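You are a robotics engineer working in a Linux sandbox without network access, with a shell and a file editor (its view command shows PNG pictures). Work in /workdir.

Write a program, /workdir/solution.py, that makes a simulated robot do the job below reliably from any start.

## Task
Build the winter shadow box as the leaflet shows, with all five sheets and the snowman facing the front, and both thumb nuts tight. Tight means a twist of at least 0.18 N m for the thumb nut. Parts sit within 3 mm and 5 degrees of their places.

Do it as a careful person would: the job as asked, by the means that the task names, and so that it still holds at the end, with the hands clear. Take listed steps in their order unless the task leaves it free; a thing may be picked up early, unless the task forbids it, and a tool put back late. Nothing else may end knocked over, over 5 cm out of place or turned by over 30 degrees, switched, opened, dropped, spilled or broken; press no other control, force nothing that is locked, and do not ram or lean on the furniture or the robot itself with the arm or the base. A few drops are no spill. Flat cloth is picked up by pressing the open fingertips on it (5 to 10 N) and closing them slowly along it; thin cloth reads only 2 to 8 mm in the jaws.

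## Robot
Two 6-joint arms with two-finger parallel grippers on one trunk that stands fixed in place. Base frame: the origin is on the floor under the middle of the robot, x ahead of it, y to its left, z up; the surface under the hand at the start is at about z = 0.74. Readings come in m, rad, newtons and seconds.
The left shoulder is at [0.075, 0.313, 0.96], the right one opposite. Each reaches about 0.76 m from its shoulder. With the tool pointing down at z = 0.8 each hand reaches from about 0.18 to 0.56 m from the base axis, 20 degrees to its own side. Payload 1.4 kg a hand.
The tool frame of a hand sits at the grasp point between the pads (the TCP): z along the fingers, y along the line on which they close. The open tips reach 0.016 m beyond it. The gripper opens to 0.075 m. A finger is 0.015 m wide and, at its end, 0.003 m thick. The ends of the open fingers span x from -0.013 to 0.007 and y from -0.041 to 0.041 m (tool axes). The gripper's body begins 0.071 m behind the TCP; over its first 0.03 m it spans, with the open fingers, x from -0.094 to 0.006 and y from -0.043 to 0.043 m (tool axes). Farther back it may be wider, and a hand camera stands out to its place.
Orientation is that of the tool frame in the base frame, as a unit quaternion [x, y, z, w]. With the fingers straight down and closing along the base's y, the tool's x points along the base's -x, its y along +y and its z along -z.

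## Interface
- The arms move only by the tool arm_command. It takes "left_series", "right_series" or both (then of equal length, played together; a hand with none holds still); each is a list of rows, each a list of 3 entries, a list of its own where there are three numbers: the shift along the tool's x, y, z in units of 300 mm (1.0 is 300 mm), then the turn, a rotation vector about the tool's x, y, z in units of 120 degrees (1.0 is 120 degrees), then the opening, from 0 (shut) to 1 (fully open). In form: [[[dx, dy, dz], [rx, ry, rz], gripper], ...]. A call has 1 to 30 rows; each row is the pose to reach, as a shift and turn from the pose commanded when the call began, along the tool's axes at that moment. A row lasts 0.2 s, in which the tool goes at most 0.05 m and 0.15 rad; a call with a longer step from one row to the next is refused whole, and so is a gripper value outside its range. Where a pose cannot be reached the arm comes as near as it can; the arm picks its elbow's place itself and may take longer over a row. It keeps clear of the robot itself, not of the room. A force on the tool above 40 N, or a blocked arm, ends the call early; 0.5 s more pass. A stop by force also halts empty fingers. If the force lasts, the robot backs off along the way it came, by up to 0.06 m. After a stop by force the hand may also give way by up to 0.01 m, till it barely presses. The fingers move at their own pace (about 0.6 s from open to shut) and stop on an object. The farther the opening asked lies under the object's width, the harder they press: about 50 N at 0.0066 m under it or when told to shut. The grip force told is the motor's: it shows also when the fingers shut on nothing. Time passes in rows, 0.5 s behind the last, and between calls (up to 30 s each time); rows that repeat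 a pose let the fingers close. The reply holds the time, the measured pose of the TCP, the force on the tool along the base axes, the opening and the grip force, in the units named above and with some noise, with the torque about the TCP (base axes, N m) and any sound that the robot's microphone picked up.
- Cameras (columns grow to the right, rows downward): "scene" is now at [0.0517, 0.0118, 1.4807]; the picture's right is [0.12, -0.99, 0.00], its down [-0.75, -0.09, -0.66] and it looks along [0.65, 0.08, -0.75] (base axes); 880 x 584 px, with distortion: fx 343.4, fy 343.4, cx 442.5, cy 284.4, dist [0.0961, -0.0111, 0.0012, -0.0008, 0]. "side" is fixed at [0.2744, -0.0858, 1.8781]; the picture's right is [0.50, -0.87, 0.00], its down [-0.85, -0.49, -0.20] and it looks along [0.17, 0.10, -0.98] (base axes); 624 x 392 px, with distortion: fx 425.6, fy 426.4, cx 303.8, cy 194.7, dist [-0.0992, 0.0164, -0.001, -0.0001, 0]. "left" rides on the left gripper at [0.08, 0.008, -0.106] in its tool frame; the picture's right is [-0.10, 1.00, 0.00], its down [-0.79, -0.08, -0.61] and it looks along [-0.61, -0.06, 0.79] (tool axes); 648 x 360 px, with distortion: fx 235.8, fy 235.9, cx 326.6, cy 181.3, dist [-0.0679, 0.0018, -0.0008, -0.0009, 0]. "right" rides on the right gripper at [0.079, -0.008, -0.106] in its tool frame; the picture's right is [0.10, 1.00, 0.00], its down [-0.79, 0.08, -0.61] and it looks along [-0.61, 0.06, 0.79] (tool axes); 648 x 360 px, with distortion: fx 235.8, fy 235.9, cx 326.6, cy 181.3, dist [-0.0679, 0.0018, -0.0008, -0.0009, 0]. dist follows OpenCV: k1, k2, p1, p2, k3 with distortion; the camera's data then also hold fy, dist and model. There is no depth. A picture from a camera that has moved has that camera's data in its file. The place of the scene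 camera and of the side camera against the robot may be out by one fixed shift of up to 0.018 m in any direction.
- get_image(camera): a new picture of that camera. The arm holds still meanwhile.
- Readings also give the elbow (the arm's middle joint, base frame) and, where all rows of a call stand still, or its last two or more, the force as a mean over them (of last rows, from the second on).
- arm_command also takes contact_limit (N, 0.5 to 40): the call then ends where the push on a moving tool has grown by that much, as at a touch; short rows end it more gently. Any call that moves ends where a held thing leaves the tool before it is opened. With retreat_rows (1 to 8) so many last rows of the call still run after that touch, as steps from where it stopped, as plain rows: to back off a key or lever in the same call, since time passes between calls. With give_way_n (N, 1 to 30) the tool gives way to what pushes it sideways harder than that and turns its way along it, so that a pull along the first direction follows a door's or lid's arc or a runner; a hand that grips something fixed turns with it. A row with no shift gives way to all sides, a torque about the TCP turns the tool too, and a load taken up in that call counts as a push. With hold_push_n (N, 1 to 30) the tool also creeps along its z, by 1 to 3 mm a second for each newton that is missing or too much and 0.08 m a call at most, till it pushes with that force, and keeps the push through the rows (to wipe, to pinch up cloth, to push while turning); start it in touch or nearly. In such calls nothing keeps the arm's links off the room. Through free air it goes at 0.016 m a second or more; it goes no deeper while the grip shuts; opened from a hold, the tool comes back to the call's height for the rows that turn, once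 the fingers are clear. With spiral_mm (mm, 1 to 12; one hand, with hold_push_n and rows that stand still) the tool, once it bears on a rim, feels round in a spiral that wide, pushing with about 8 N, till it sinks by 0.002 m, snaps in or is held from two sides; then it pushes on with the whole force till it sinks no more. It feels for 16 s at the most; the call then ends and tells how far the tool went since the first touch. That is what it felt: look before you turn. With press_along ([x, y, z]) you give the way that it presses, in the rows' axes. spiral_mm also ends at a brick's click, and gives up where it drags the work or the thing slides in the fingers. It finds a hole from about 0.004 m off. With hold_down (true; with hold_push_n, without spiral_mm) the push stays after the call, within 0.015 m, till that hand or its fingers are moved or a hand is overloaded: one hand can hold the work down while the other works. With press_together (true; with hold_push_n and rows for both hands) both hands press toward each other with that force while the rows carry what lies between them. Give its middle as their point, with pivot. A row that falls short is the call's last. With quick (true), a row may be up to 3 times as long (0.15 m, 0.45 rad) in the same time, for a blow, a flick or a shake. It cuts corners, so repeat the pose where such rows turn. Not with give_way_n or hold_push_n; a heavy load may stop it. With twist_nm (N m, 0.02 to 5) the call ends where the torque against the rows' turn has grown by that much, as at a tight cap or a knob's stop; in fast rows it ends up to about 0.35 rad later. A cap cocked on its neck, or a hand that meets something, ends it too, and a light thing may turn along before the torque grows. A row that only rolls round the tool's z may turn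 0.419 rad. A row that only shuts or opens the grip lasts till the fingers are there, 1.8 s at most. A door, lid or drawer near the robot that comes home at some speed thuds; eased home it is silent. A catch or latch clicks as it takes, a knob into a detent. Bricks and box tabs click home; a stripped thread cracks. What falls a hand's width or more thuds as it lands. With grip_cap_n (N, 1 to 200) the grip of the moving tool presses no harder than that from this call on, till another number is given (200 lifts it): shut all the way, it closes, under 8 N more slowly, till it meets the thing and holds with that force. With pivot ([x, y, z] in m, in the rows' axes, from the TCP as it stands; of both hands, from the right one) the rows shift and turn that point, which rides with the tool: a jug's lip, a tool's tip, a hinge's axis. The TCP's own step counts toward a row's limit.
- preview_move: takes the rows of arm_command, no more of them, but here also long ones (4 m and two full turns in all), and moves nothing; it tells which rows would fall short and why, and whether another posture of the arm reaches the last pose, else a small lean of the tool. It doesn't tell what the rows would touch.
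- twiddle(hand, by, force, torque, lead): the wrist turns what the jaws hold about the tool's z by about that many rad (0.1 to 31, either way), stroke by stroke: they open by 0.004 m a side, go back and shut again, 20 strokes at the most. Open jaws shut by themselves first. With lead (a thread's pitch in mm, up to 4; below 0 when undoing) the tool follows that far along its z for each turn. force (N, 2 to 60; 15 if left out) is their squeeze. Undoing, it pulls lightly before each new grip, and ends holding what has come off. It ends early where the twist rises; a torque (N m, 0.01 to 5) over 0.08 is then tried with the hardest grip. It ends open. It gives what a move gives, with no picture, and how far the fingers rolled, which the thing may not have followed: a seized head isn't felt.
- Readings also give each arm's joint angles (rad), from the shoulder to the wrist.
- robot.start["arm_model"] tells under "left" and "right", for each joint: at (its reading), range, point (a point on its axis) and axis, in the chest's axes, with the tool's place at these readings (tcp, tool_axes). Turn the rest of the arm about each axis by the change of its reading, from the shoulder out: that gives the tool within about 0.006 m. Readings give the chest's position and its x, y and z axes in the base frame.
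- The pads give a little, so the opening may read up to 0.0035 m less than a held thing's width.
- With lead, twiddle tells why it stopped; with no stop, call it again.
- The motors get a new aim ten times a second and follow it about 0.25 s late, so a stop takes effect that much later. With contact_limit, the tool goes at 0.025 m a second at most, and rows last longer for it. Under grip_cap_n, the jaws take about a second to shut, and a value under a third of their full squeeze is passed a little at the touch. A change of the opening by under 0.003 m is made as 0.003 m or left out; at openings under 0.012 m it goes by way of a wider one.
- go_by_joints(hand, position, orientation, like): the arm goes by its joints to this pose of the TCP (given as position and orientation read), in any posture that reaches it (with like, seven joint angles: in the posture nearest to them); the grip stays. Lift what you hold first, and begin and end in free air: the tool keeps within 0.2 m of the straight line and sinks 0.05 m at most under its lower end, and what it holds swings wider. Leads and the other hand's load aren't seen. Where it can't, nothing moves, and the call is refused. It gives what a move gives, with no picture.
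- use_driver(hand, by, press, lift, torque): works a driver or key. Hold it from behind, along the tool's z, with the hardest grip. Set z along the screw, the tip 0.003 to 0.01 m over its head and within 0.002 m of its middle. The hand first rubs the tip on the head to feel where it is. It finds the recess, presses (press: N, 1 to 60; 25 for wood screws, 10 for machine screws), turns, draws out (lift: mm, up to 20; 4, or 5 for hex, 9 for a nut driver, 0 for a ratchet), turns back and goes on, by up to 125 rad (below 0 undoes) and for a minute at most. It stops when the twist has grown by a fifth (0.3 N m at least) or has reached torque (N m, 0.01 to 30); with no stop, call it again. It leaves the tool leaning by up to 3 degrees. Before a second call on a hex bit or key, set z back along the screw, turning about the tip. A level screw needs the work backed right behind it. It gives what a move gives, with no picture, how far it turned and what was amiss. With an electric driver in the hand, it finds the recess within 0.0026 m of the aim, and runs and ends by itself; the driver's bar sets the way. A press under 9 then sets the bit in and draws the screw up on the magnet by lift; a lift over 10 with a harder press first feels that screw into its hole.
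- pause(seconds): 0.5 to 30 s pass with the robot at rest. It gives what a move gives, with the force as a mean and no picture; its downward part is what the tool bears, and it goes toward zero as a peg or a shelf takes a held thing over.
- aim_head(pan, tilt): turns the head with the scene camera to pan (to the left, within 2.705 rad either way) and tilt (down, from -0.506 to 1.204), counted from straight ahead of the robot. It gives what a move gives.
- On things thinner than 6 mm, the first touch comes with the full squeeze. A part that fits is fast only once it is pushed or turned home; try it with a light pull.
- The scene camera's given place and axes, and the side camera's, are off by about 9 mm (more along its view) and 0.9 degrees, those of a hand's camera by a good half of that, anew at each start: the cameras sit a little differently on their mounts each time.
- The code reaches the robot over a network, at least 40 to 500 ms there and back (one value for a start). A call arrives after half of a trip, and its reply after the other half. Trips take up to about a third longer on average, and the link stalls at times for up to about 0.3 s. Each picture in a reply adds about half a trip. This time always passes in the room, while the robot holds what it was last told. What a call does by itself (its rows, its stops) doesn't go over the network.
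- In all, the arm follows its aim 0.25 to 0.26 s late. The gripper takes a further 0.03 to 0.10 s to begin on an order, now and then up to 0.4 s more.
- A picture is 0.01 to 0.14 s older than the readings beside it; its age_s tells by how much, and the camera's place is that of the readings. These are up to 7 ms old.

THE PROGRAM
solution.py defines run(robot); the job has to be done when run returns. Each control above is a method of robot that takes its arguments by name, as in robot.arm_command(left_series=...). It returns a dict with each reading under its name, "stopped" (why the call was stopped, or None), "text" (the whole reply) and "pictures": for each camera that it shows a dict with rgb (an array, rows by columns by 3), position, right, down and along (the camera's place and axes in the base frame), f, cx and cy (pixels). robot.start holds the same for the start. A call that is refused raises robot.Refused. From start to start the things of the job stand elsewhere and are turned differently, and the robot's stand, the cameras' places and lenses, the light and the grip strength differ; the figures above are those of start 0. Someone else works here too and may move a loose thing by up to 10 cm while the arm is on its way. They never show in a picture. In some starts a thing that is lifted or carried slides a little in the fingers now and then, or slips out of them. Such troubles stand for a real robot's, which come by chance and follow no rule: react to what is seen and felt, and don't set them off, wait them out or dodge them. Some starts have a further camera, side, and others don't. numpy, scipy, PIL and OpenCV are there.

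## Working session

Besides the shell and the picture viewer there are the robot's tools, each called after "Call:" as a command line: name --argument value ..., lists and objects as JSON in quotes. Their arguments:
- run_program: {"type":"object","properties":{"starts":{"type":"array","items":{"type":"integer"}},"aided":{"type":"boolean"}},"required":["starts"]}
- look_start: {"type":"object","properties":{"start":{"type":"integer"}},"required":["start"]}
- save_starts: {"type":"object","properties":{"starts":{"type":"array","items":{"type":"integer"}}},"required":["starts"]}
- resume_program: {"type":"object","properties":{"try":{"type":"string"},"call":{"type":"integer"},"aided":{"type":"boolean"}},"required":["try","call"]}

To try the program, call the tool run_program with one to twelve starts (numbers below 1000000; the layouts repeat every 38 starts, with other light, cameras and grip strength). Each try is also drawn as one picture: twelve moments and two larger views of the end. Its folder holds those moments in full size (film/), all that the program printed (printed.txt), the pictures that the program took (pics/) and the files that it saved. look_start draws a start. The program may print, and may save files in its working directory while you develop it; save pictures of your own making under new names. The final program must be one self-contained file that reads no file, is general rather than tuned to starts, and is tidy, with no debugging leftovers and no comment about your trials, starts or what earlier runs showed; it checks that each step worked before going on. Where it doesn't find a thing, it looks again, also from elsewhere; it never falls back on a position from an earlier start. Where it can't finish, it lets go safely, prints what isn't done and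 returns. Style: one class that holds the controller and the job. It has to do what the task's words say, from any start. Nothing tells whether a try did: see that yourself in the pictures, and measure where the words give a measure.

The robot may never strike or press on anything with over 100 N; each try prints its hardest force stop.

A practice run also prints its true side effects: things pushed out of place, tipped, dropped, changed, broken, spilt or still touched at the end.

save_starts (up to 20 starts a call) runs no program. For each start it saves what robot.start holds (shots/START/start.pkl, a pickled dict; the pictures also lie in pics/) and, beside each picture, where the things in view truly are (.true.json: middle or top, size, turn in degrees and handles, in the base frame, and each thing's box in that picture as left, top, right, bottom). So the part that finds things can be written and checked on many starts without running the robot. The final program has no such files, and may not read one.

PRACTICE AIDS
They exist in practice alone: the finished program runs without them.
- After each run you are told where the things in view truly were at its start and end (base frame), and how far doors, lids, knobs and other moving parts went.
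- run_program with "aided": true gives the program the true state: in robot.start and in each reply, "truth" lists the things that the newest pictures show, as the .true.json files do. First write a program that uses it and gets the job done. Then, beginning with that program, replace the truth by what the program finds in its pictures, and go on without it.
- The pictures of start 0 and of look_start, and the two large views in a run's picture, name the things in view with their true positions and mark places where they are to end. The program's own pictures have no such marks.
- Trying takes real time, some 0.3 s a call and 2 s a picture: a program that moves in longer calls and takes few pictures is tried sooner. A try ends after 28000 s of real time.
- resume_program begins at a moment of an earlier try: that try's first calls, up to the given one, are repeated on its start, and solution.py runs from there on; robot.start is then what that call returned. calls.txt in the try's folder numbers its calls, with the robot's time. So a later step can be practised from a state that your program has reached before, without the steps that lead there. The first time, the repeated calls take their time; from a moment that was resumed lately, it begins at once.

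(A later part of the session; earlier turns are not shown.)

```bash
cd /workdir && cat src/j_job.py dev.py lib.py t38.py st.py
```

```text
    # ------------------------------------------------------------ the job

    def prepare(self):
        """Finds the box and all parts, and calibrates both arms against the box."""
        for hand in SIDE:
            self.park(hand)
        for pan in (0.0, -0.3, 0.3):
            self.note(self.robot.aim_head(pan=pan, tilt=1.0))
            view = self.snap("scene")
            if self.find_box(view) and self.sight_box(view) and self.find_sheets(view):
                break
        else:
            raise Trouble("the box and its sheets are nowhere to be seen")
        self.back = self.box[0, 3] + BOARD_HIGH[0]
        for name in ("roof", *FIGURES, *NUTS):
            self.find_in(view, name)
        for hand, s in SIDE.items():
            self.grip(hand, JAW)
            calibrated = self.calibrate_eye(hand)
            seen = 0
            for yaw, elevation, reach in ((20, 50, 0.33), (60, 60, 0.3), (-10, 35, 0.3), (35, 70, 0.28), (80, 45, 0.3),
                                          (10, 55, 0.27), (45, 40, 0.27)):
                view = self.look_at(hand, apply(self.box, (-0.01, 0, 0.05)), -s * yaw * DEG, elevation * DEG, reach)
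                seen += self.sight_box(view, search=seen < 2)
                calibrated = calibrated or self.calibrate_eye(hand)
                if seen == 5:
                    break
            if seen < 3 or not calibrated:
                raise Trouble(f"the {hand} hand's camera cannot be calibrated")
            self.park(hand)
        self.back = self.box[0, 3] + BOARD_HIGH[0] + 0.01
        self.home_of_box = self.box
        missing = [name for name in PARTS if name not in self.things]
        if missing:
            self.find(*missing)

    def haul(self, starts, goals, press):
        """Slides the board with both hands, which go level from their starts to their goals and press down a little."""
        ways = {hand: apply(goals[hand], PINCH) - apply(starts[hand], PINCH) for hand in SIDE}
        steps = math.ceil(max(map(np.linalg.norm, ways.values())) / 0.012)
        force = {hand: 3.5 * unit(way) - [0, 0, press] for hand, way in ways.items()}
        for k in itertools.chain(range(1, steps + 1), [steps] * 8):
            poses = {hand: [pose(way * share / steps) @ starts[hand] for share in (k - 0.5, k)] for hand, way in ways.items()}
            self.drive({hand: [self.solve(hand, T) for T in poses[hand]] for hand in SIDE},
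                       {hand: [force[hand]] * 2 for hand in SIDE})
            misses = {hand: apply(poses[hand][1], PINCH) - apply(self.tool(hand), PINCH) for hand in SIDE}
            print("DBG haul", k, [(m*1000).round(1).tolist() for m in misses.values()], [f.round(1).tolist() for f in force.values()]) if k % 4 == 0 or k == steps else 0
            for hand, miss in misses.items():
                force[hand] = np.clip(force[hand] + miss * [200, 100, 0], -16, 16)
            if k == steps and all(misses[hand] @ unit(ways[hand]) < 0.002 for hand in SIDE):
                break
        self.drive({hand: [self.joints(hand)] * 2 for hand in SIDE})

    def find_board_again(self, expected):
        """After the board has been slid to about a known pose, withdraws the hands and has them look where it is."""
        self.state[48:] = *expected[:2, 3], heading(expected)
        self.loosen_box(0.005, 0.02)
        for hand in SIDE:
            self.straight(hand, self.within_reach(hand, shifted(self.tool(hand), dx=-0.01, dz=0.11)))
            self.park(hand)
        for hand, s in SIDE.items():
            for yaw in (20, 60):
                self.sight_box(self.look_at(hand, apply(self.box, (0, 0, 0.06)), -s * yaw * DEG, 60 * DEG, 0.27), True)
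            self.park(hand)

    def draw_board_near(self):
        """Pulls the board, by the frame's walls, to where the hands reach all of the box from above."""
        shift = WORK_X - self.box[0, 3]
        for hand in SIDE:
            self.park(hand)
        for hand, T in self.wall_grips().items():
            self.grip(hand, 0.042)
            self.travel(hand, shifted(T, dx=-0.035, dz=0.015))
            self.sight_box(self.snap(hand))
            self.straight(hand, T)
        print("DBG walls", [self.grip(hand, 0.0, 40) for hand in SIDE])
        before = {hand: self.tool(hand) for hand in SIDE}
        self.haul(before, {hand: shifted(T, dx=shift) for hand, T in before.items()}, 2.0)
        slid = np.mean([apply(self.tool(hand), PINCH) - apply(before[hand], PINCH) for hand in SIDE], 0)
        for hand in SIDE:
            self.grip(hand, 0.042)
        self.find_board_again(shifted(self.box, *slid[:2]))
        self.find("roof", *FIGURES, *NUTS)

    def wall_grips(self):
        return {hand: self.box @ pose((WALL_FRONT + 0.014, s * WALL_MIDDLE, 0.05), aim(0, 42 * DEG)) @ pose(-PINCH)
                for hand, s in SIDE.items()}

    def hinders_pull(self, name):
        """Whether a loose thing would be swept along, might topple off the board, or is in the hands' way."""
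        T, part = self.where(name), PARTS[name]
        solids, x, y = moved_solids(T, part.solids), *apply(inv(self.box), T[:3, 3])[:2]
        if lies(T) or x < BOARD_LOW[0] + 0.011 or y < BOARD_LOW[1] + 0.011:
            movers = moved_solids(self.box, BOARD_SOLIDS[:1]) + moved_solids(self.where("roof"), ROOF.solids)
            points = solid_points(solids)
            if any(distance(points + [way, 0, 0], 0.0, movers) < 0.015
                   for way in np.linspace(0, self.box[0, 3] - WORK_X, 12)):
                return True
        return any(self.clearance(hand, self.solve(hand, shifted(grip, dx=dx, dz=dz)), 0.042, solids) < 0.008
                   for hand, grip in self.wall_grips().items() for dx, dz in ((0, 0), (-0.035, 0.015)))

    def clear_the_way(self):
        for _ in range(8):
            name = next((name for name in FIGURES + NUTS if self.hinders_pull(name)), None)
            if name is None:
                return
            self.examine(name)
            self.set_aside(name, self.fetch(name, lambda: self.plan_aside(name)))
        raise Trouble("the way for the board cannot be cleared")

    def edge_pushes(self, box):
        """The tool poses in which the shut fingertips bear on the board's front edge."""
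        return {hand: box @ pose((BOARD_LOW[0] - 0.003, s * 0.13, 0.0045), ry(-20 * DEG) @ aim(-s * 90 * DEG))
                @ pose((0, 0, -0.016)) for hand, s in SIDE.items()}

    def push_board_back(self):
        """Pushes the board, by its front edge, to where it was found."""
        for _ in range(3):
            if self.home_of_box[0, 3] - self.box[0, 3] < 0.004:
                return
            starts = {hand: shifted(T, dx=-0.006) for hand, T in self.edge_pushes(self.box).items()}
            for hand, T in starts.items():
                self.grip(hand, 0.0, 20)
                self.travel(hand, shifted(T, dx=-0.004, dz=0.03))
                self.straight(hand, T, 0.006)
            self.haul(starts, self.edge_pushes(self.home_of_box), 0.5)
            for hand in SIDE:
                self.straight(hand, shifted(self.tool(hand), dx=-0.008))
            self.find_board_again(self.home_of_box)
            print("DBG pushed", untwist(inv(self.home_of_box) @ self.box)*1000)

    def sits(self, name, lift=0.0):
        """Whether a part's noted pose is that of its seat, or so much above it."""
        T, seat = self.things[name].pose, SEATS[name][0]
        turn = wrap(heading(T) - heading(seat)) if name == "snowman" else 0.0
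        print("DBG sits", name, (T[:3, 3] - seat[:3, 3])*1000, round(turn/DEG,1), self.dbg_error(name))
        return np.linalg.norm(T[:3, 3] - seat[:3, 3] - [0, 0, lift]) < 0.0028 and abs(turn) < 3 * DEG and not lies(T)

    def figure_sits(self, name):
        self.face_known = self.face_known and name != "snowman"
        for yaw in (0, 25, -25):
            if self.inspect(name, yaw * DEG, 40 * DEG) and (name != "snowman" or self.face_known):
                return self.sits(name)
        return False

    def fit_figure(self, name):
        self.examine(name)
        plan = self.bring(name, SEATS[name], 0.03)
        self.insert(name, plan, 0.011, 2.0, 0.0035)
        self.let_go(plan.hand, plan.release)
        return self.figure_sits(name)

    def fit_sheet(self, name):
        plan = self.bring(name, SEATS[name], 0.118)
        self.straight(plan.hand, self.within_reach(plan.hand, shifted(self.tool(plan.hand), dz=0.1)))
        self.insert(name, plan, 0.107, 1.5, 0.006)
        if all(self.lower(name, plan, 0.0, force, 0.008) > 0.004 for force in (3.0, 7.0, 12.0)):
            raise Trouble(f"the {name} sheet sticks in its slot")
        self.let_go(plan.hand, 0.012)
        self.put(name, self.box @ SEATS[name][0])
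        view = self.snap(plan.hand)
        self.sight_box(view)
        seated = self.refit(name, view) and self.sits(name)
        if seated:
            self.put(name, self.box @ SEATS[name][0])
        return seated

    def roof_sits(self):
        """Measures how the roof lies on the frame, which the sightings of the box rely on from then on."""
        self.done = [name for name in self.done if name != "roof"]
        return any(self.inspect("roof", yaw * DEG, 45 * DEG, 0.26) for yaw in (0, 25, -25)) and self.sits("roof")

    def fit_roof(self, name):
        plan = self.bring(name, SEATS[name], 0.04)
        self.insert(name, plan, 0.023, 3.0, 0.004)
        self.let_go(plan.hand, plan.release)
        return self.roof_sits()

    def fit_nut(self, name):
        """Sets a nut over its stud, where it sinks as far as the thread, and screws it down."""
        perch = THREAD_TOP - ROOF_TOP
        if not self.sits(name, perch):
            self.examine(name)
            plan = self.bring(name, SEATS[name], 0.028)
            self.insert(name, plan, 0.013, 1.0, perch + 0.002)
            self.let_go(plan.hand, plan.release)
            self.put(name, self.box @ shifted(SEATS[name][0], dz=perch))
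            if not (self.inspect(name) and self.sits(name, perch)):
                return False
        self.screw_down(name)
        if self.roof_sits():
            self.done.append("roof")
        return self.inspect(name) and self.sits(name)

    def over_stud(self, name, height, yaw):
        """The upright tool pose that grips a nut which is at some height on its stud."""
        return pose(apply(self.box @ SEATS[name][0], (0, 0, height + 0.0105)), aim(yaw)) @ pose(-PINCH)

    def stroke_range(self, name, hand):
        """The yaws from which and to which a hand can turn a nut clockwise in one go."""
        reached = [min(self.reserve(hand, self.over_stud(name, height, yaw)) for height in (0, 0.008)) > 0.02
                   for yaw in STROKE_YAWS]
        runs = [[yaw for yaw, _ in run] for good, run in itertools.groupby(zip(STROKE_YAWS, reached), lambda pair: pair[1])
                if good]
        run = max(runs, key=len, default=[0.0])
        spare = max(0.0, run[-1] - run[0] - 3.7) / 2
        return run[-1] - spare, run[0] + spare

    def roll(self, hand, name, height, start, end, push=0.0, **options):
        """Turns a hand about a stud. Tells whether it came to the end."""
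        yaws = np.linspace(start, end, 1 + math.ceil(abs(end - start) / 0.135))
        path = [self.solve(hand, self.over_stud(name, height, yaw)) for yaw in (*yaws[1:], end)]
        return self.drive({hand: path}, {hand: [np.array([0, 0, -push])] * len(path)}, **options)

    def yaw(self, hand, near_to):
        return near_to + wrap(heading(self.tool(hand), 1) - math.pi / 2 - near_to)

    def screw_down(self, name):
        """Turns a nut down its thread, stroke by stroke, and tightens it."""
        hand = max(SIDE, key=lambda hand: np.subtract(*self.stroke_range(name, hand))
                   + SIDE[hand] * (self.box @ SEATS[name][0])[1, 3])
        (start, end), height = self.stroke_range(name, hand), THREAD_TOP - ROOF_TOP
        print("DBG strokes", hand, round(start/DEG), round(end/DEG))
        if start - end < 1.0:
            raise Trouble(f"no hand can turn the {name}")
        self.park(OTHER[hand])
        self.grip(hand, 0.044)
        self.travel(hand, self.within_reach(hand, self.over_stud(name, height + 0.025, start)))
        self.sight_box(self.snap(hand))
        self.straight(hand, self.over_stud(name, height, start), 0.006)
        tight = False
        for _ in range(math.ceil(60 / (start - end))):
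            if not 0.02 < self.grip(hand, 0.0) < 0.028:
                break
            free = self.roll(hand, name, height, start, end, 1.5, twist_nm=0.25)
            print("DBG stroke", free, self.reading[hand + "_ft_torque"], self.reading[hand + "_ft_force"], round(self.opening(hand),4), untwist(inv(self.over_stud(name, height, end)) @ self.tool(hand))[:3]*1000)
            if not free or self.reading[hand + "_ft_torque"][2] > 0.2:
                tight = self.tighten(hand, name, height, end)
            yaw = self.yaw(hand, (start + end) / 2)
            height = max(0.0, height - THREAD_PITCH * (start - yaw) / (2 * math.pi))
            self.straight(hand, self.tool(hand))
            self.grip(hand, 0.04)
            if tight:
                break
            self.roll(hand, name, height, yaw, start)
        self.grip(hand, 0.044)
        self.put(name, self.box @ shifted(SEATS[name][0], dz=0.0 if tight else THREAD_TOP - ROOF_TOP))
        self.straight(hand, self.within_reach(hand, shifted(self.tool(hand), dz=0.03)), 0.006)
        if not tight:
            raise Trouble(f"the {name} does not come tight")

    def tighten(self, hand, name, height, end):
        """Turns a gripped nut on in small steps, as far as the stroke's end. Tells whether it is tight.

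        The torque that is read includes the wrist's friction; the pads slip at about 0.55 N m.
        """
        yaw, torques = self.yaw(hand, end + 1.8), [0.0]
        while len(torques) < 16 and yaw > end - 0.03 and min(torques[-2:]) < 0.4:
            yaw -= 3 * DEG
            self.roll(hand, name, height, yaw + 3 * DEG, yaw, 1.5)
            torques.append(self.reading[hand + "_ft_torque"][2])
        print("DBG torques", torques)
        return sorted(torques + [0.0])[-2] > (0.33 if len(torques) == 16 else 0.399)

    def complete(self, name):
        """Puts a part in its place, and again if it slips from the hand or is seen not to sit right."""
        for _ in range(4):
            try:
                if (self.fit_figure if name in FIGURES else self.fit_sheet if name in SLOTS
                        else self.fit_nut if name in NUTS else self.fit_roof)(name):
                    self.done.append(name)
                    return
            except Dropped:
                self.find(name)
        raise Trouble(f"the {name} does not stay in its place")

    def put_back(self, hand):
        """Returns what a hand holds to where it was taken from."""
        name, plan = self.held(hand), self.arms[hand].plan
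        plan.goal, plan.rise, plan.final = plan.origin, 0.03, False
        self.hover(name, plan, 0.018)
        self.lower(name, plan, 0.0, 1.5)
        self.let_go(hand, plan.opening)

    def attempt(self, step, *arguments):
        """Runs a step. Tells whether it came to its end, and says why if not."""
        try:
            step(*arguments)
            return True
        except (Trouble, self.robot.Refused) as trouble:
            print(f"{step.__name__.replace('_', ' ')} failed: {trouble}")
            traceback.print_exc(file=__import__("sys").stdout)  # DBG
            return False

    def build(self):
        self.prepare()
        self.mark("prepared")  # DBG
        self.clear_the_way()
        self.mark("cleared")  # DBG
        self.draw_board_near()
        self.mark("pulled")  # DBG
        for name in SEATS:
            self.complete(name)
            self.mark(name)  # DBG

    def check_figures(self):
        for name in FIGURES:
            if name in self.done and not self.figure_sits(name):
                self.done.remove(name)
                self.complete(name)

    def work(self):
        self.attempt(self.build)
        for hand in filter(self.held, SIDE):
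            self.attempt(self.put_back, hand)
        if self.home_of_box is not None:
            self.attempt(self.push_board_back)
            self.attempt(self.check_figures)
        for hand in SIDE:
            self.attempt(self.park, hand)
        missing = [name for name in SEATS if name not in self.done]
        print("Not done: " + ", ".join(missing) if missing else "The shadow box is built and both nuts are tight.")


import pickle, base64, traceback, time, zlib
np.set_printoptions(precision=1, suppress=True, linewidth=200, legacy='1.25')
TRUE = {"snowman": "snowman", "fir": "fir figure", "roof": "roof", "first nut": "nut", "second nut": "nut"}
def dbg_angles(T): return 'yaw %.0f pitch %.0f' % (wrap(heading(T, 1) - math.pi / 2) / DEG, math.atan2(-T[2, 0], -T[2, 2]) / DEG)
class Counted:
    def __init__(s, robot, n=0): s.r, s.n, s.start, s.Refused, s.truth = robot, n, robot.start, robot.Refused, robot.start.get('truth', [])
    def __getattr__(s, k):
        def call(**kw):
            s.n += 1
            r = getattr(s.r, k)(**kw)
            if k == 'get_image': s.truth = r.get('truth', [])
            return r
        return call
class Dev(ShadowBoxBuilder):
    views = []; log = []
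    def snap(self, camera):
        v = super().snap(camera); print(f'[{self.robot.n} p{len(Dev.views)}]', end=' ')
        Dev.views.append((camera, cv2.imencode('.png', v.rgb)[1], {k: x for k, x in vars(v).items() if k not in ('rgb', 'soft', 'covered')}, self.robot.truth, pickle.dumps(self.pack())))
        return v
    def send(self, series, **o):
        r = super().send(series, **o)
        for h in series: Dev.log.append((h, inverse(h, self.arms[h].sent), self.arms[h].q, self.reading[h + '_ft_force'], self.reading[h + '_ft_torque']))
        return r
    def pack(self): return {k: v for k, v in vars(self).items() if k != 'robot'}
    def mark(self, tag):
        print(f'\n=== {tag} call {self.robot.n} clock {self.reading["clock"]} cpu {time.process_time():.0f}')
        pickle.dump(self.pack(), open(f'state_{self.robot.n}.pkl', 'wb'))
    def dbg_error(self, name, T=None):
        """truth minus estimate (mm), both taken against the box; then yaw and tilt"""
        T = self.where(name) if T is None else T
        ts = [t for t in self.robot.truth if TRUE.get(name, name + ' sheet') in t['name']]
        if not ts: return ''
        for f in self.robot.truth:
            if 'box frame' in f['name']: self.gauge = pose((*f['centre'][:2], .74), rz((f['yaw'] + 90) * DEG))
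        if not hasattr(self, 'gauge') or np.shape(self.gauge) != (4, 4): return ''
        T = inv(self.box) @ T; c = apply(T, (0, 0, ts[0]['size'][2] / 2)); G = inv(self.gauge)
        t = min(ts, key=lambda t: np.linalg.norm(c - apply(G, t['centre'])))
        return f"TRUE {(apply(G, t['centre']) - c) * 1000} yaw {wrap((t['yaw'] - 90) * DEG + heading(G)) / DEG:.0f} vs {heading(T) / DEG:.1f} tilt {t['tilt']} vs {math.acos(min(1, T[2, 2])) / DEG:.0f}"
def run(robot):
    b = Dev.__new__(Dev)
    if STATE: vars(b).update(pickle.loads(zlib.decompress(base64.b64decode(STATE)))); b.robot = Counted(robot, CALL)
    else: b.__init__(Counted(robot))
    try: body(b)
    except Exception: print(traceback.format_exc())
    finally: b.mark('end'); pickle.dump((Dev.views, Dev.log), open('rec.pkl', 'wb'))
import glob
for _f in sorted(glob.glob('/workdir/src/[a-d]_*.py')): exec(compile(open(_f).read(),_f,'exec'))
import pickle,time
from common import grid,save,start,truth
np.set_printoptions(precision=2,suppress=True,linewidth=200)
def tcp_of(rd,h): return pose(rd[h+'_position'],Rotation.from_quat(rd[h+'_orientation']).as_matrix())
def draw(v,pts,s=3,col=(255,0,0),im=None):
    if im is None: im=cv2.resize(v.rgb,None,fx=s,fy=s,interpolation=cv2.INTER_CUBIC)
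    for u in project(v,pts): cv2.circle(im,tuple(((u+.5)*s-.5).round().astype(int).tolist()),1,col,-1)
    return im
def load_class(extra=''):
    src=''.join(open(f).read() for f in sorted(glob.glob('/workdir/src/[e-x]_*.py')))+extra
    open('/tmp/cls.py','w').write(src); exec(compile(src,'/tmp/cls.py','exec'),globals()); return ShadowBoxBuilder
def replay(run,fy,extra='',verbose=False):
    st,rec,log=pickle.load(open(f'runs/{run}/rec.pkl','rb')); cur=[None]
    b=load_class(extra)(SimpleNamespace(start=st,get_image=lambda camera:cur[0])); b.state[48:50]=.513,fy
    return b,cur,rec
def from_state(run,call):
    cls=load_class(open('/workdir/dev.py').read().split('def run(')[0]); b=Dev.__new__(Dev); np.set_printoptions(precision=3)
    vars(b).update(pickle.load(open(f'runs/{run}/state_{call}.pkl','rb'))); b.robot=SimpleNamespace(truth=[],n=0); return b
def from_pic(run,k,_c={}):
    if run not in _c: _c[run]=pickle.load(open(f'runs/{run}/rec.pkl','rb'))[0]
    cam,png,d,tr,st=_c[run][k]
    cls=load_class(open('/workdir/dev.py').read().split('def run(')[0]); b=Dev.__new__(Dev); vars(b).update(pickle.loads(st)); b.robot=SimpleNamespace(truth=tr,n=0)
    v=SimpleNamespace(**d); v.rgb=cv2.imdecode(png,1); v.soft=cv2.GaussianBlur(np.sqrt(v.rgb.astype(np.float32)+12),(0,0),.6); v.covered=np.zeros(v.rgb.shape[:2],np.uint8); b.mark_robot(v)
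    return b,v
from lib import *
import sys
ims=[]
for k in eval(sys.argv[2]):
    b,v=from_pic(sys.argv[1],k); S=6; im=cv2.resize(v.rgb,None,fx=S,fy=S,interpolation=cv2.INTER_CUBIC)
    n=NUTS[int(sys.argv[3]) if len(sys.argv)>3 else 1]; T=b.where(n); st=b.box@pose((*STUDS[NUTS.index(n)],0))
    draw(v,apply(T,NUT.outline(apply(inv(T),v.pose[:3,3]))[:,:3]),S,(255,0,0),im); draw(v,apply(st,STUD.outline(apply(inv(st),v.pose[:3,3]))[:,:3]),S,(0,0,255),im)
    u=((project(v,apply(st,[[0,0,.145]]))[0])*S).astype(int); im=cv2.copyMakeBorder(im,350,350,300,300,0); ims.append(im[u[1]:u[1]+700,u[0]:u[0]+600])
save('a',grid(ims,3))
import sys,pickle,re
run=sys.argv[1]; views=pickle.load(open(f'runs/{run}/rec.pkl','rb'))[0]
for c,k in re.findall(r'\[(\d+) p(\d+)\]',open(f'runs/{run}/printed.txt').read()):
    if c==sys.argv[2]: open(f'runs/{run}/state_{c}.pkl','wb').write(views[int(k)][4]); print('saved',c,k)
```

```bash
cd /workdir && cut -c1-220 runs/028_start0/printed.txt | head -90; ls runs/028_start0 runs/028_start0/film; cat common.py
```

```text
[308 p0] DBG sight right 0.0 0.96 114 [ 1.3  0.9 -0.7  3.4 -3.9  7.4]
DBG refit roof 0.95 134 [ 0.6 -0.1  0.3] TRUE [-0.7 -1.1 -0.9] yaw -180 vs 0.0 tilt 0 vs 0
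DBG sits roof [-0.4  0.1  0. ] 0.0 TRUE [-0.6 -1.1 -1. ] yaw -180 vs 0.0 tilt 0 vs 0
True
DBG sits first nut [-106.4 -263.3 -122. ] 0.0 TRUE [-0.6  1.  -0.5] yaw 178 vs -0.3 tilt 0 vs 0
[311 p1] DBG sight right 0.0 0.98 51 [ 0.8  0.3 -0.7 -0.4  0.7 -0.3]
DBG refit first nut 0.95 61 [ 2.   1.2 -0.6] TRUE [-2.6 -0.2  0.1] yaw 178 vs -0.3 tilt 0 vs 0
DBG plan first nut 0.65 left 0.044 [ 20.   78.3 131. ] yaw -60 pitch 15 yaw -20 pitch 15
[316 p2] DBG refit first nut 0.97 61 [-2.8 -1.8 -1. ] TRUE [0.6 1.9 0.5] yaw 178 vs -0.3 tilt 0 vs 0
[319 p3] DBG refit first nut 0.93 61 [ 1.2 -0.6 -1. ] TRUE [-0.3  1.8  0.5] yaw 178 vs -0.3 tilt 0 vs 0
DBG at grasp [ 0.1  0.2 -1.1 -1.8 -0.4  6. ]
DBG gripped 0.0249 [ 0.   0.3 -0.9 -0.6 -0.9  7.9]
[324 p4] DBG sight left 0.0 0.73 409 [ 1.5  2.5  0.5  5.2 -6.5  3.8]
DBG sight left 0.03 0.82 524 [ 1.6  2.1 -0.2  3.4 -5.8  3.9]
[326 p5] DBG sight right 0.0 0.65 253 [-1.   0.9 -1.5  4.7  6.1 13.2]
DBG sight right 0.03 0.73 328 [-1.2  0.8 -1.1 -2.1 -4.8  3.9]
DBG held first nut 1.0 36 [-0.5 -0.8  0.4  0.7 16.   0.1] TRUE [-1.1  0.  -0.1] yaw -141 vs 40.2 tilt 0 vs 1
DBG hover [-0.4 -0.3 11.1  0.6  8.2  0.3]
DBG lowered [-0.2 -0.2  1.7 -0.3 -4.6 -0.3]
[338 p6] DBG sight left 0.0 0.66 363 [-0.5 -2.7  0.4 -8.8 -3.7 -3.9]
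DBG sight left 0.03 0.76 485 [-0.5 -1.8  0.6 -2.6 -2.7 -0.5]
DBG refit first nut 0.98 60 [ 2.1  0.4 -1.5] TRUE [-1.1 -0.6  1.5] yaw -144 vs 0.0 tilt 0 vs 0
DBG sits first nut [1.2 0.8 5.5] 0.0 TRUE [-0.2 -1.1  0. ] yaw -144 vs 0.0 tilt 0 vs 0
DBG strokes left 76 -136
[341 p7] DBG sight left 0.0 0.81 97 [-0.3 -0.2  2.3  1.8  0.9 -0.5]
DBG stroke True [-0.23, -0.25, 0.02] [2.1, -0.8, -0.1] 0.0241 [1.2 0.4 3. ]
DBG stroke True [-0.22, -0.15, 0.11] [2.1, -0.8, 1.3] 0.0238 [0.2 0.6 1.8]
DBG stroke True [-0.17, -0.14, 0.03] [2.4, 0.3, 1.2] 0.0238 [-0.1  0.4  1.5]
DBG stroke True [-0.15, -0.23, 0.08] [1.0, -0.3, 0.7] 0.0238 [0.6 0.2 1.7]
DBG stroke True [-0.17, -0.19, 0.05] [1.5, -0.4, 1.6] 0.0238 [1.  0.1 1.9]
DBG stroke True [-0.09, -0.21, 0.07] [3.2, -0.3, 0.1] 0.0238 [0.7 0.4 2.3]
DBG stroke True [-0.12, -0.15, 0.06] [3.1, -1.0, 1.2] 0.0238 [1.2 0.6 2. ]
DBG stroke True [-0.19, -0.24, 0.07] [3.1, -0.5, 1.6] 0.0238 [0.9 0.  2.8]
DBG stroke True [-0.07, -0.19, 0.06] [2.9, -1.2, 1.3] 0.0238 [ 0.3 -0.   1.6]
DBG stroke True [-0.19, -0.25, 0.05] [1.7, -0.8, 1.4] 0.0238 [0.6 0.  3. ]
DBG stop stopped in row 12 (left hand): the torque grew by the amount asked; the commanded pose is now the measured one []
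DBG stroke False [-0.2, 0.0, -0.04] [-0.6, 1.5, 0.5] 0.0238 [-1.1 -1.1  1.2]
DBG torques [0.0, 0.34, 0.38, 0.43, 0.48]
[417 p8] DBG sight right 0.0 0.96 105 [ 1.2  0.4 -0.8  3.3  0.  -5.4]
DBG refit roof 0.92 119 [ 0.4 -0.8  0.2] TRUE [-1.   0.  -1.2] yaw 180 vs -0.9 tilt 0 vs 0
DBG sits roof [ 0.2 -0.7  0. ] 0.0 TRUE [-1.2  0.  -1. ] yaw 180 vs -0.9 tilt 0 vs 0
[421 p9] DBG sight left 0.0 0.64 364 [ 1.6 -0.1  0.3 -5.6 -9.8 -0.9]
DBG sight left 0.03 0.72 484 [ 1.2  0.3  0.4 -2.4 -2.2 -1.8]
DBG refit first nut 0.92 60 [ 3.8  0.4 -1.6] TRUE [-4.2  0.6  1.1] yaw -172 vs 0.0 tilt 0 vs 0
DBG sits first nut [2.7 0.9 0. ] 0.0 TRUE [-3.1  0.2 -0.5] yaw -172 vs 0.0 tilt 0 vs 0
DBG sits first nut [2.7 0.9 0. ] 0.0 TRUE [-3.1  0.2 -0.5] yaw -172 vs 0.0 tilt 0 vs 0
[424 p10] DBG sight left 0.0 0.6 363 [ 0.8  1.3 -0.2 -3.4 -4.2  2.7]
DBG sight left 0.03 0.69 484 [ 0.9  1.9  0.   1.6 -1.1 -1.3]
DBG refit first nut 0.87 60 [ 0.5  0.8 -1.3] TRUE [-3.6 -0.6  0.8] yaw -172 vs 0.0 tilt 0 vs 0
DBG plan first nut 0.63 left 0.044 [ 20.   78.3 131. ] yaw -30 pitch 15 yaw -30 pitch 15
[427 p11] DBG refit first nut 0.93 60 [ 0.9 -1.3 -1.7] TRUE [-3.6  0.3  1.2] yaw -172 vs 0.0 tilt 0 vs 0
[430 p12] DBG refit first nut 0.93 60 [ 1.2 -1.7 -1. ] TRUE [-3.7  1.2  0.5] yaw -172 vs 0.0 tilt 0 vs 0
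DBG at grasp [ 0.6 -0.8 -0.1  2.4 -0.6  2.7]
DBG gripped 0.0246 [ 0.8  0.2  0.9 -5.9  1.1 -1. ]
DBG stop stopped in row 7 (left hand): the held thing left the tool; the commanded pose is now the measured one []
[435 p13] DBG sight scene 0.07 0.84 573 [ 2.2 10.  16.   2.5 -7.1  9.4]
DBG find first nut scene [(0.48, 0.71, False)]
[438 p14] DBG sight scene 0.07 0.86 706 [ 4.1 10.2 15.8  3.3 -1.9  9.5]
DBG find first nut scene [(0.94, 1.0, False)]
DBG sits first nut [  78.9   34.7 -122. ] 0.0 TRUE [-80.3 -34.6 121.5] yaw -171 vs -0.4 tilt 0 vs 0
[441 p15] DBG sight left 0.0 0.65 453 [ 1.4 -0.2 -0.1 -4.4 -9.6  9.7]
DBG sight left 0.03 0.7 604 [ 1.4  0.5  0.5  1.4 -2.6  0.1]
DBG refit first nut 0.26 61 [-1.4  1.9 -0.5] TRUE [-76.5 -35.9 121.9] yaw -172 vs -0.4 tilt 0 vs 0
[443 p16] DBG sight scene 0.07 0.84 591 [ 2.1  9.9 16.   2.6 -5.9  9.6]
DBG find first nut scene []
[446 p17] DBG sight scene 0.07 0.86 717 [ 4.1 10.2 15.7  3.  -2.5  9.4]
DBG find first nut scene [(0.94, 1.0, False)]
[449 p18] DBG sight left 0.0 0.39 51 [  7.5  -0.7  -0.1  -2.1 -53.5   5.5]
DBG refit first nut 0.23 60 [-0.1 -1.3 -0.2] TRUE [-77.6 -32.4 121.6] yaw -172 vs -0.4 tilt 0 vs 0
[451 p19] DBG sight scene 0.07 0.86 601 [ 2.4  9.9 15.4  1.8 -6.2  9.5]
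DBG find first nut scene [(0.59, 0.0, False)]
[454 p20] DBG sight scene 0.07 0.88 717 [ 4.  10.2 15.7  3.  -2.6  9.3]
DBG find first nut scene [(0.94, 1.0, False)]
[457 p21] DBG sight left 0.0 0.66 118 [  2.9   1.8   1.6  -2.  -12.2  15.9]
DBG refit first nut 0.4 60 [-3.9 -3.4  0.7] TRUE [-73.5 -30.5 120.8] yaw -172 vs 7.6 tilt 0 vs 0
[459 p22] DBG sight scene 0.07 0.85 647 [ 2.3  9.9 15.6  1.7 -5.6  9.6]
DBG find first nut scene [(0.94, 1.0, False)]
[462 p23] DBG sight left 0.0 0.7 57 [ 2.4 -0.4 -3.   0.5  5.9 16. ]
DBG refit first nut 0.23 60 [-1.5  1.7 -0. ] TRUE [-76.1 -31.  121.5] yaw -172 vs -0.4 tilt 0 vs 0
[463 p24] DBG sight scene 0.07 0.85 541 [ 2.3  9.9 15.6  1.9 -6.5  9.6]
DBG find first nut scene []
[466 p25] DBG sight scene 0.07 0.88 717 [ 4.1 10.2 15.7  3.  -2.7  9.4]
DBG find first nut scene [(0.94, 1.0, False)]
[469 p26] DBG sight left 0.0 0.78 156 [ 1.2  0.9  0.6  0.  -8.  10. ]
DBG refit first nut 0.26 61 [-0.9  0.6 -0.1] TRUE [-76.7 -34.4 121.6] yaw -172 vs -0.4 tilt 0 vs 0
[471 p27] DBG sight scene 0.07 0.85 637 [ 2.3  9.6 15.6  2.2 -6.3  8.7]
DBG find first nut scene [(0.72, 0.0, False)]
[474 p28] DBG sight scene 0.07 0.86 717 [ 4.1  9.9 15.8  3.  -2.1  8.5]
DBG find first nut scene [(0.95, 1.0, False)]
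build failed: the first nut cannot be made out
runs/028_start0:
calls.txt
film
film.png
pics
printed.txt
rec.pkl
solution.py
state_493.pkl

runs/028_start0/film:
00_547s.png
01_610s.png
02_684s.png
03_721s.png
04_803s.png
05_857s.png
06_870s.png
07_882s.png
08_895s.png
09_904s.png
10_917s.png
11_964s.png
import pickle, json, numpy as np, cv2
def K(p): return np.array([[p['f'],0,p['cx']],[0,p.get('fy',p['f']),p['cy']],[0,0,1.]])
def Rc(p): return np.array([p['right'],p['down'],p['along']],float)
def proj(p,X):
    X=np.asarray(X,float); c=(X-np.asarray(p['position']))@Rc(p).T
    x=c[...,0]/c[...,2]; y=c[...,1]/c[...,2]; r2=x*x+y*y
    k1,k2,p1,p2,k3=p['dist']; d=1+r2*(k1+r2*(k2+r2*k3))
    xd=x*d+2*p1*x*y+p2*(r2+2*x*x); yd=y*d+p1*(r2+2*y*y)+2*p2*x*y
    return np.stack([p['f']*xd+p['cx'],p['fy']*yd+p['cy']],-1)
def ortho(p,x0,x1,y0,y1,z,res):
    xs=np.arange(x1,x0,-res); ys=np.arange(y1,y0,-res)
    X=np.stack(np.broadcast_arrays(xs[:,None],ys[None,:],z),-1)
    uv=proj(p,X).astype(np.float32)
    return cv2.remap(p['rgb'],uv[...,0],uv[...,1],cv2.INTER_CUBIC)
def start(i): return pickle.load(open(f'/workdir/shots/{i}/start.pkl','rb'))
def truth(i,c='scene'): return json.load(open(f'/workdir/shots/{i}/pics/000_{c}.true.json'))['things']
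def grid(ims,n):
    h=max(i.shape[0] for i in ims); w=max(i.shape[1] for i in ims)
    ims=[cv2.copyMakeBorder(i,0,h-i.shape[0],0,w-i.shape[1],cv2.BORDER_CONSTANT) for i in ims]
    while len(ims)%n: ims.append(np.zeros_like(ims[0]))
    return np.vstack([np.hstack(ims[j:j+n]) for j in range(0,len(ims),n)])
def save(name,rgb): cv2.imwrite('/workdir/v/'+name+'.png',np.ascontiguousarray(rgb[...,::-1]))
```

```bash
cd /workdir && cat > t41.py <<'E'
from lib import *
import sys
ims=[]
for k in eval(sys.argv[2]):
    b,v=from_pic(sys.argv[1],k); S=3
    roof=b.things['roof'].pose if 'roof' in b.done else None
    fit=fit_box(v,b.box,b.solids(),0.0,roof)
    out=moved(fit.pose,box_outline(apply(inv(fit.pose),v.pose[:3,3]),roof))
    sol=moved_solids(fit.pose@inv(b.box),b.solids())
    P,px,nr=visible(v,out,sol); off,stg=probe(v,px,nr,2)
    im=cv2.resize(v.rgb,None,fx=S,fy=S,interpolation=cv2.INTER_CUBIC)
    for u,o,s in zip(px,off,stg): cv2.circle(im,tuple(((u+.5)*S-.5).round().astype(int).tolist()),2,(0,200,0) if abs(o)<.8 and s>.1 else (255,0,0) if s>.1 else (0,0,255),-1)
    print(k,fit.match,fit.count); ims.append(im)
save('a',grid(ims,1))
E
python3 t41.py 028_start0 "[9]"
```

```text
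9 0.6373626373626373 364
```

View /workdir/v/a.png

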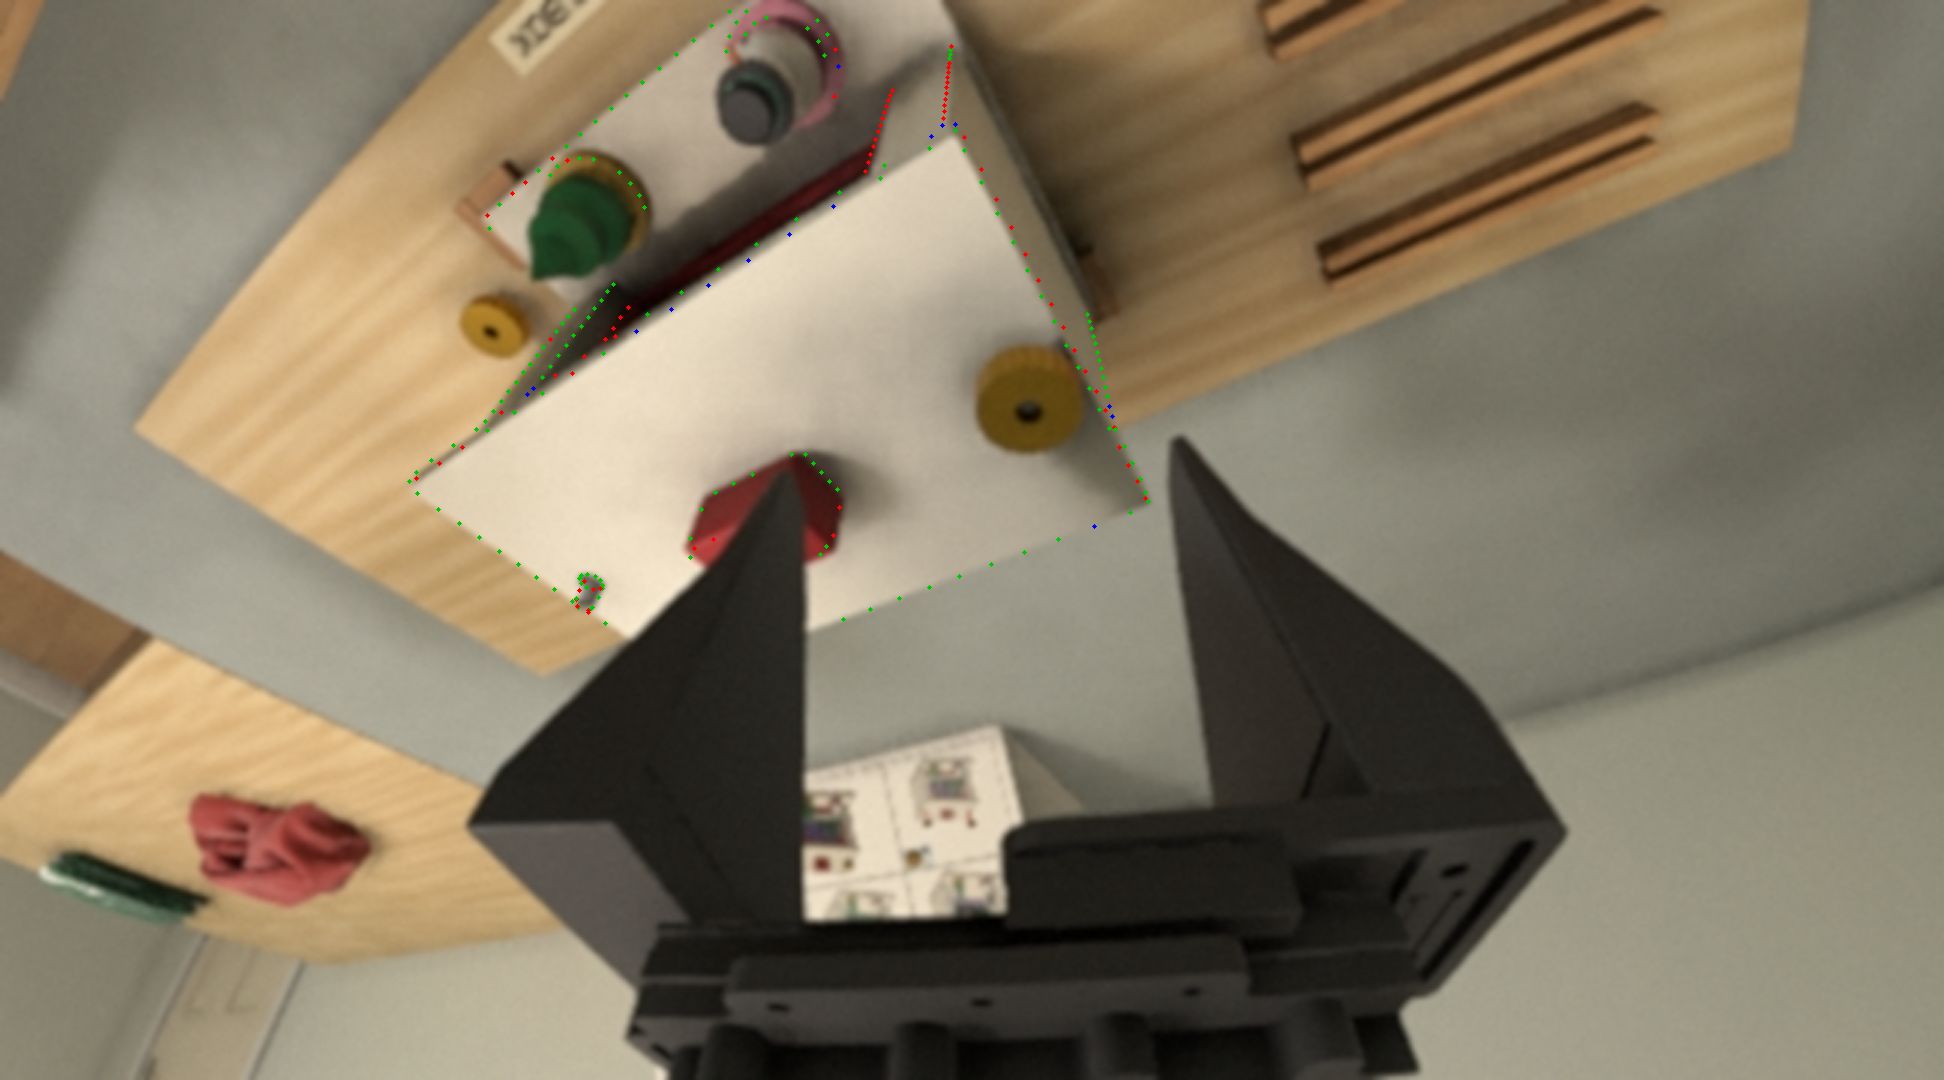

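```bash
cd /workdir && cat > t42.py <<'E'
from lib import *
import sys
for k in eval(sys.argv[2]):
    b,v=from_pic(sys.argv[1],k)
    f=fit_box(v,b.box,b.solids(),0.0,None)
    f2=fit_box(v,b.box,b.solids(),0.03,None)
    v.pose=b.box@inv(inv(v.pose)@f2.pose)
    r=b.fit_resting([v],ROOF,b.where('roof'),b.solids('roof'))
    T=b.grounded(ROOF,r.pose,v.pose[:3,3])
    print(k,v.camera,'frame',round(f.match,2),f.count,'+board',round(f2.match,2),f2.count,'roof',round(r.match,2),r.count,untwist(inv(b.box@SEATS['roof'][0])@r.pose)*1000,(inv(b.box)@T)[:3,3]*1000)
    G=None
    for t in b.robot.truth:
        if 'box frame' in t['name']: G=pose((*t['centre'][:2],.74),rz((t['yaw']+90)*DEG)); fy=t['yaw']
    for t in b.robot.truth:
        if 'roof' in t['name'] and G is not None: print('    true',apply(inv(G),t['centre'])*1000,t['yaw']-fy,t['size'])
E
python3 t42.py 028_start0 "[0,4,5,6,7,8,9,10,15,21,26]"
```

```text
0 right frame 0.96 114 +board 0.98 286 roof 0.94 134 [-1.5 -0.5  0.4 -0.5  1.5  0.5] [ 19.   -0.5 123. ]
    true [ 19.  -1. 137.] 0.0 [0.184, 0.112, 0.03]
4 left frame 0.88 109 +board 0.9 224 roof 0.75 150 [-1.2  0.1  0.4 -0.8  2.5 -0.9] [ 19.1  -0.3 123. ]
    true [ 19.  -1. 137.] 0.0 [0.184, 0.112, 0.03]
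5 right frame 0.81 43 +board 0.85 122 roof 0.65 101 [-0.3  0.6  1.4 -0.2  1.3  7.1] [ 20.8   2.6 123. ]
    true [ 19.  -1. 137.] 0.0 [0.184, 0.112, 0.03]
6 left frame 0.75 117 +board 0.85 241 roof 0.64 122 [-1.4 -0.1  0.  -2.   1.8 -3.2] [ 18.6  -0.1 123. ]
    true [ 19.  -1. 137.] 0.0 [0.184, 0.112, 0.03]
7 left frame 1.0 9 +board 0.85 129 roof 0.84 44 [-1.9 -0.1  0.4  2.1  2.4 -3.5] [ 18.2  -0.1 123. ]
    true [ 19.  -1. 137.] 0.0 [0.184, 0.112, 0.03]
8 right frame 0.96 105 +board 0.97 274 roof 0.93 119 [ -1.2  -0.8   0.5   0.2   0.8 -11.5] [ 19.3  -0.8 123. ]
    true [ 19.   -0.7 137. ] 0.0 [0.184, 0.112, 0.03]
9 left frame 0.79 131 +board 0.88 246 roof 0.69 118 [ -0.9  -1.    0.4  -0.5   1.4 -10.1] [ 19.4  -1.3 123. ]
    true [ 19.   -0.7 137. ] 0.0 [0.184, 0.112, 0.03]
10 left frame 0.8 127 +board 0.89 246 roof 0.67 111 [-0.6 -2.1  0.   1.4  0.2 -7. ] [ 19.4  -2.1 123. ]
    true [ 19.   -0.7 137. ] 0.0 [0.184, 0.112, 0.03]
15 left frame 0.88 156 +board 0.92 307 roof 0.66 148 [-1.   0.1  0.3 -2.4  2.3 -2.5] [ 19.2  -0.2 123. ]
    true [ 19.   0. 137.] 0.0 [0.184, 0.112, 0.03]
21 left frame 0.91 58 +board 0.91 146 roof 1.0 30 [-0.1 -0.7 -0.  -0.1  2.1  5.6] [ 19.9  -0.6 123. ]
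    true [ 19.   0. 137.] 0.0 [0.184, 0.112, 0.03]
26 left frame 0.89 65 +board 0.89 161 roof 0.88 48 [-0.6 -0.   0.4 -0.8  1.8 -1.1] [ 19.5  -1.1 123. ]
    true [ 19.   0. 137.] 0.0 [0.184, 0.112, 0.03]
```

```bash
cd /workdir && grep -n -i "short\|meet" runs/028_start0/printed.txt | cut -c1-420 | head; cat > t43.py <<'E'
from lib import *
b=from_state('018_start0',305); b.state[:48]=np.r_[ARM_MEAN,ARM_MEAN]
def push(box,s,y,yaw,lean): return box @ pose((BOARD_LOW[0] - 0.003, s * y, 0.0045), ry(-lean * DEG) @ aim(-s * yaw * DEG)) @ pose((0, 0, -0.016))
for y in (.15,.17,.19):
  for yaw in (50,70,90,-90,-70):
    for lean in (0,8,15,22):
        res=[];cl=[];gap=[]
        for fy in (-.065,0,.07,.14):
            for x in (.375,.47,.565):
                box=pose((x,fy,.74)); P={}
                for h,s in SIDE.items():
                    T=push(box,s,y,yaw,lean); res.append(b.reserve(h,T)); q=b.solve(h,T)
                    pts,_=hand_points(h,0); P[h]=apply(T,pts); cl.append(distance(P[h],0,BODY))
                gap.append(P['left'][:,1].min()-P['right'][:,1].max())
        if min(res)>-.1: print(y,yaw,lean,'reserve %.2f body %.3f gap %.3f'%(min(res),min(cl),min(gap)))
E
python3 t43.py
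```

```text
109:DBG stop None ['right hand out of reach, approached as far as the arm can: row 28 (row 28: the arm would meet the other arm; short by 0.004 m and 0.0 rad)']
110:DBG stop None ['right hand out of reach, approached as far as the arm can: row 1 (row 1: the arm would meet the other arm; short by 0.008 m and 0.017 rad)']
111:DBG stop None ['right hand out of reach, approached as far as the arm can: row 1 (row 1: the arm would meet the other arm; short by 0.007 m and 0.017 rad)']
123:DBG stop None ['left hand out of reach, approached as far as the arm can: row 1 (row 1: the arm would meet the other arm; short by 0.018 m and 0.035 rad)']
170:DBG stop None ["left hand out of reach, approached as far as the arm can: row 1 (row 1: the arm would meet the robot's body; short by 0.009 m and 0.052 rad)"]
171:DBG stop None ['left hand out of reach, approached as far as the arm can: row 1 (row 1: the arm would meet the other arm; short by 0.006 m and 0.017 rad)']
172:DBG stop None ['left hand out of reach, approached as far as the arm can: row 1 (row 1: the arm would meet the other arm; short by 0.006 m and 0.017 rad)']Traceback (most recent call last):
  File "/workdir/t43.py", line 2, in <module>
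    b=from_state('018_start0',305); b.state[:48]=np.r_[ARM_MEAN,ARM_MEAN]
                                                       ^^^^^^^^
NameError: name 'ARM_MEAN' is not defined
```

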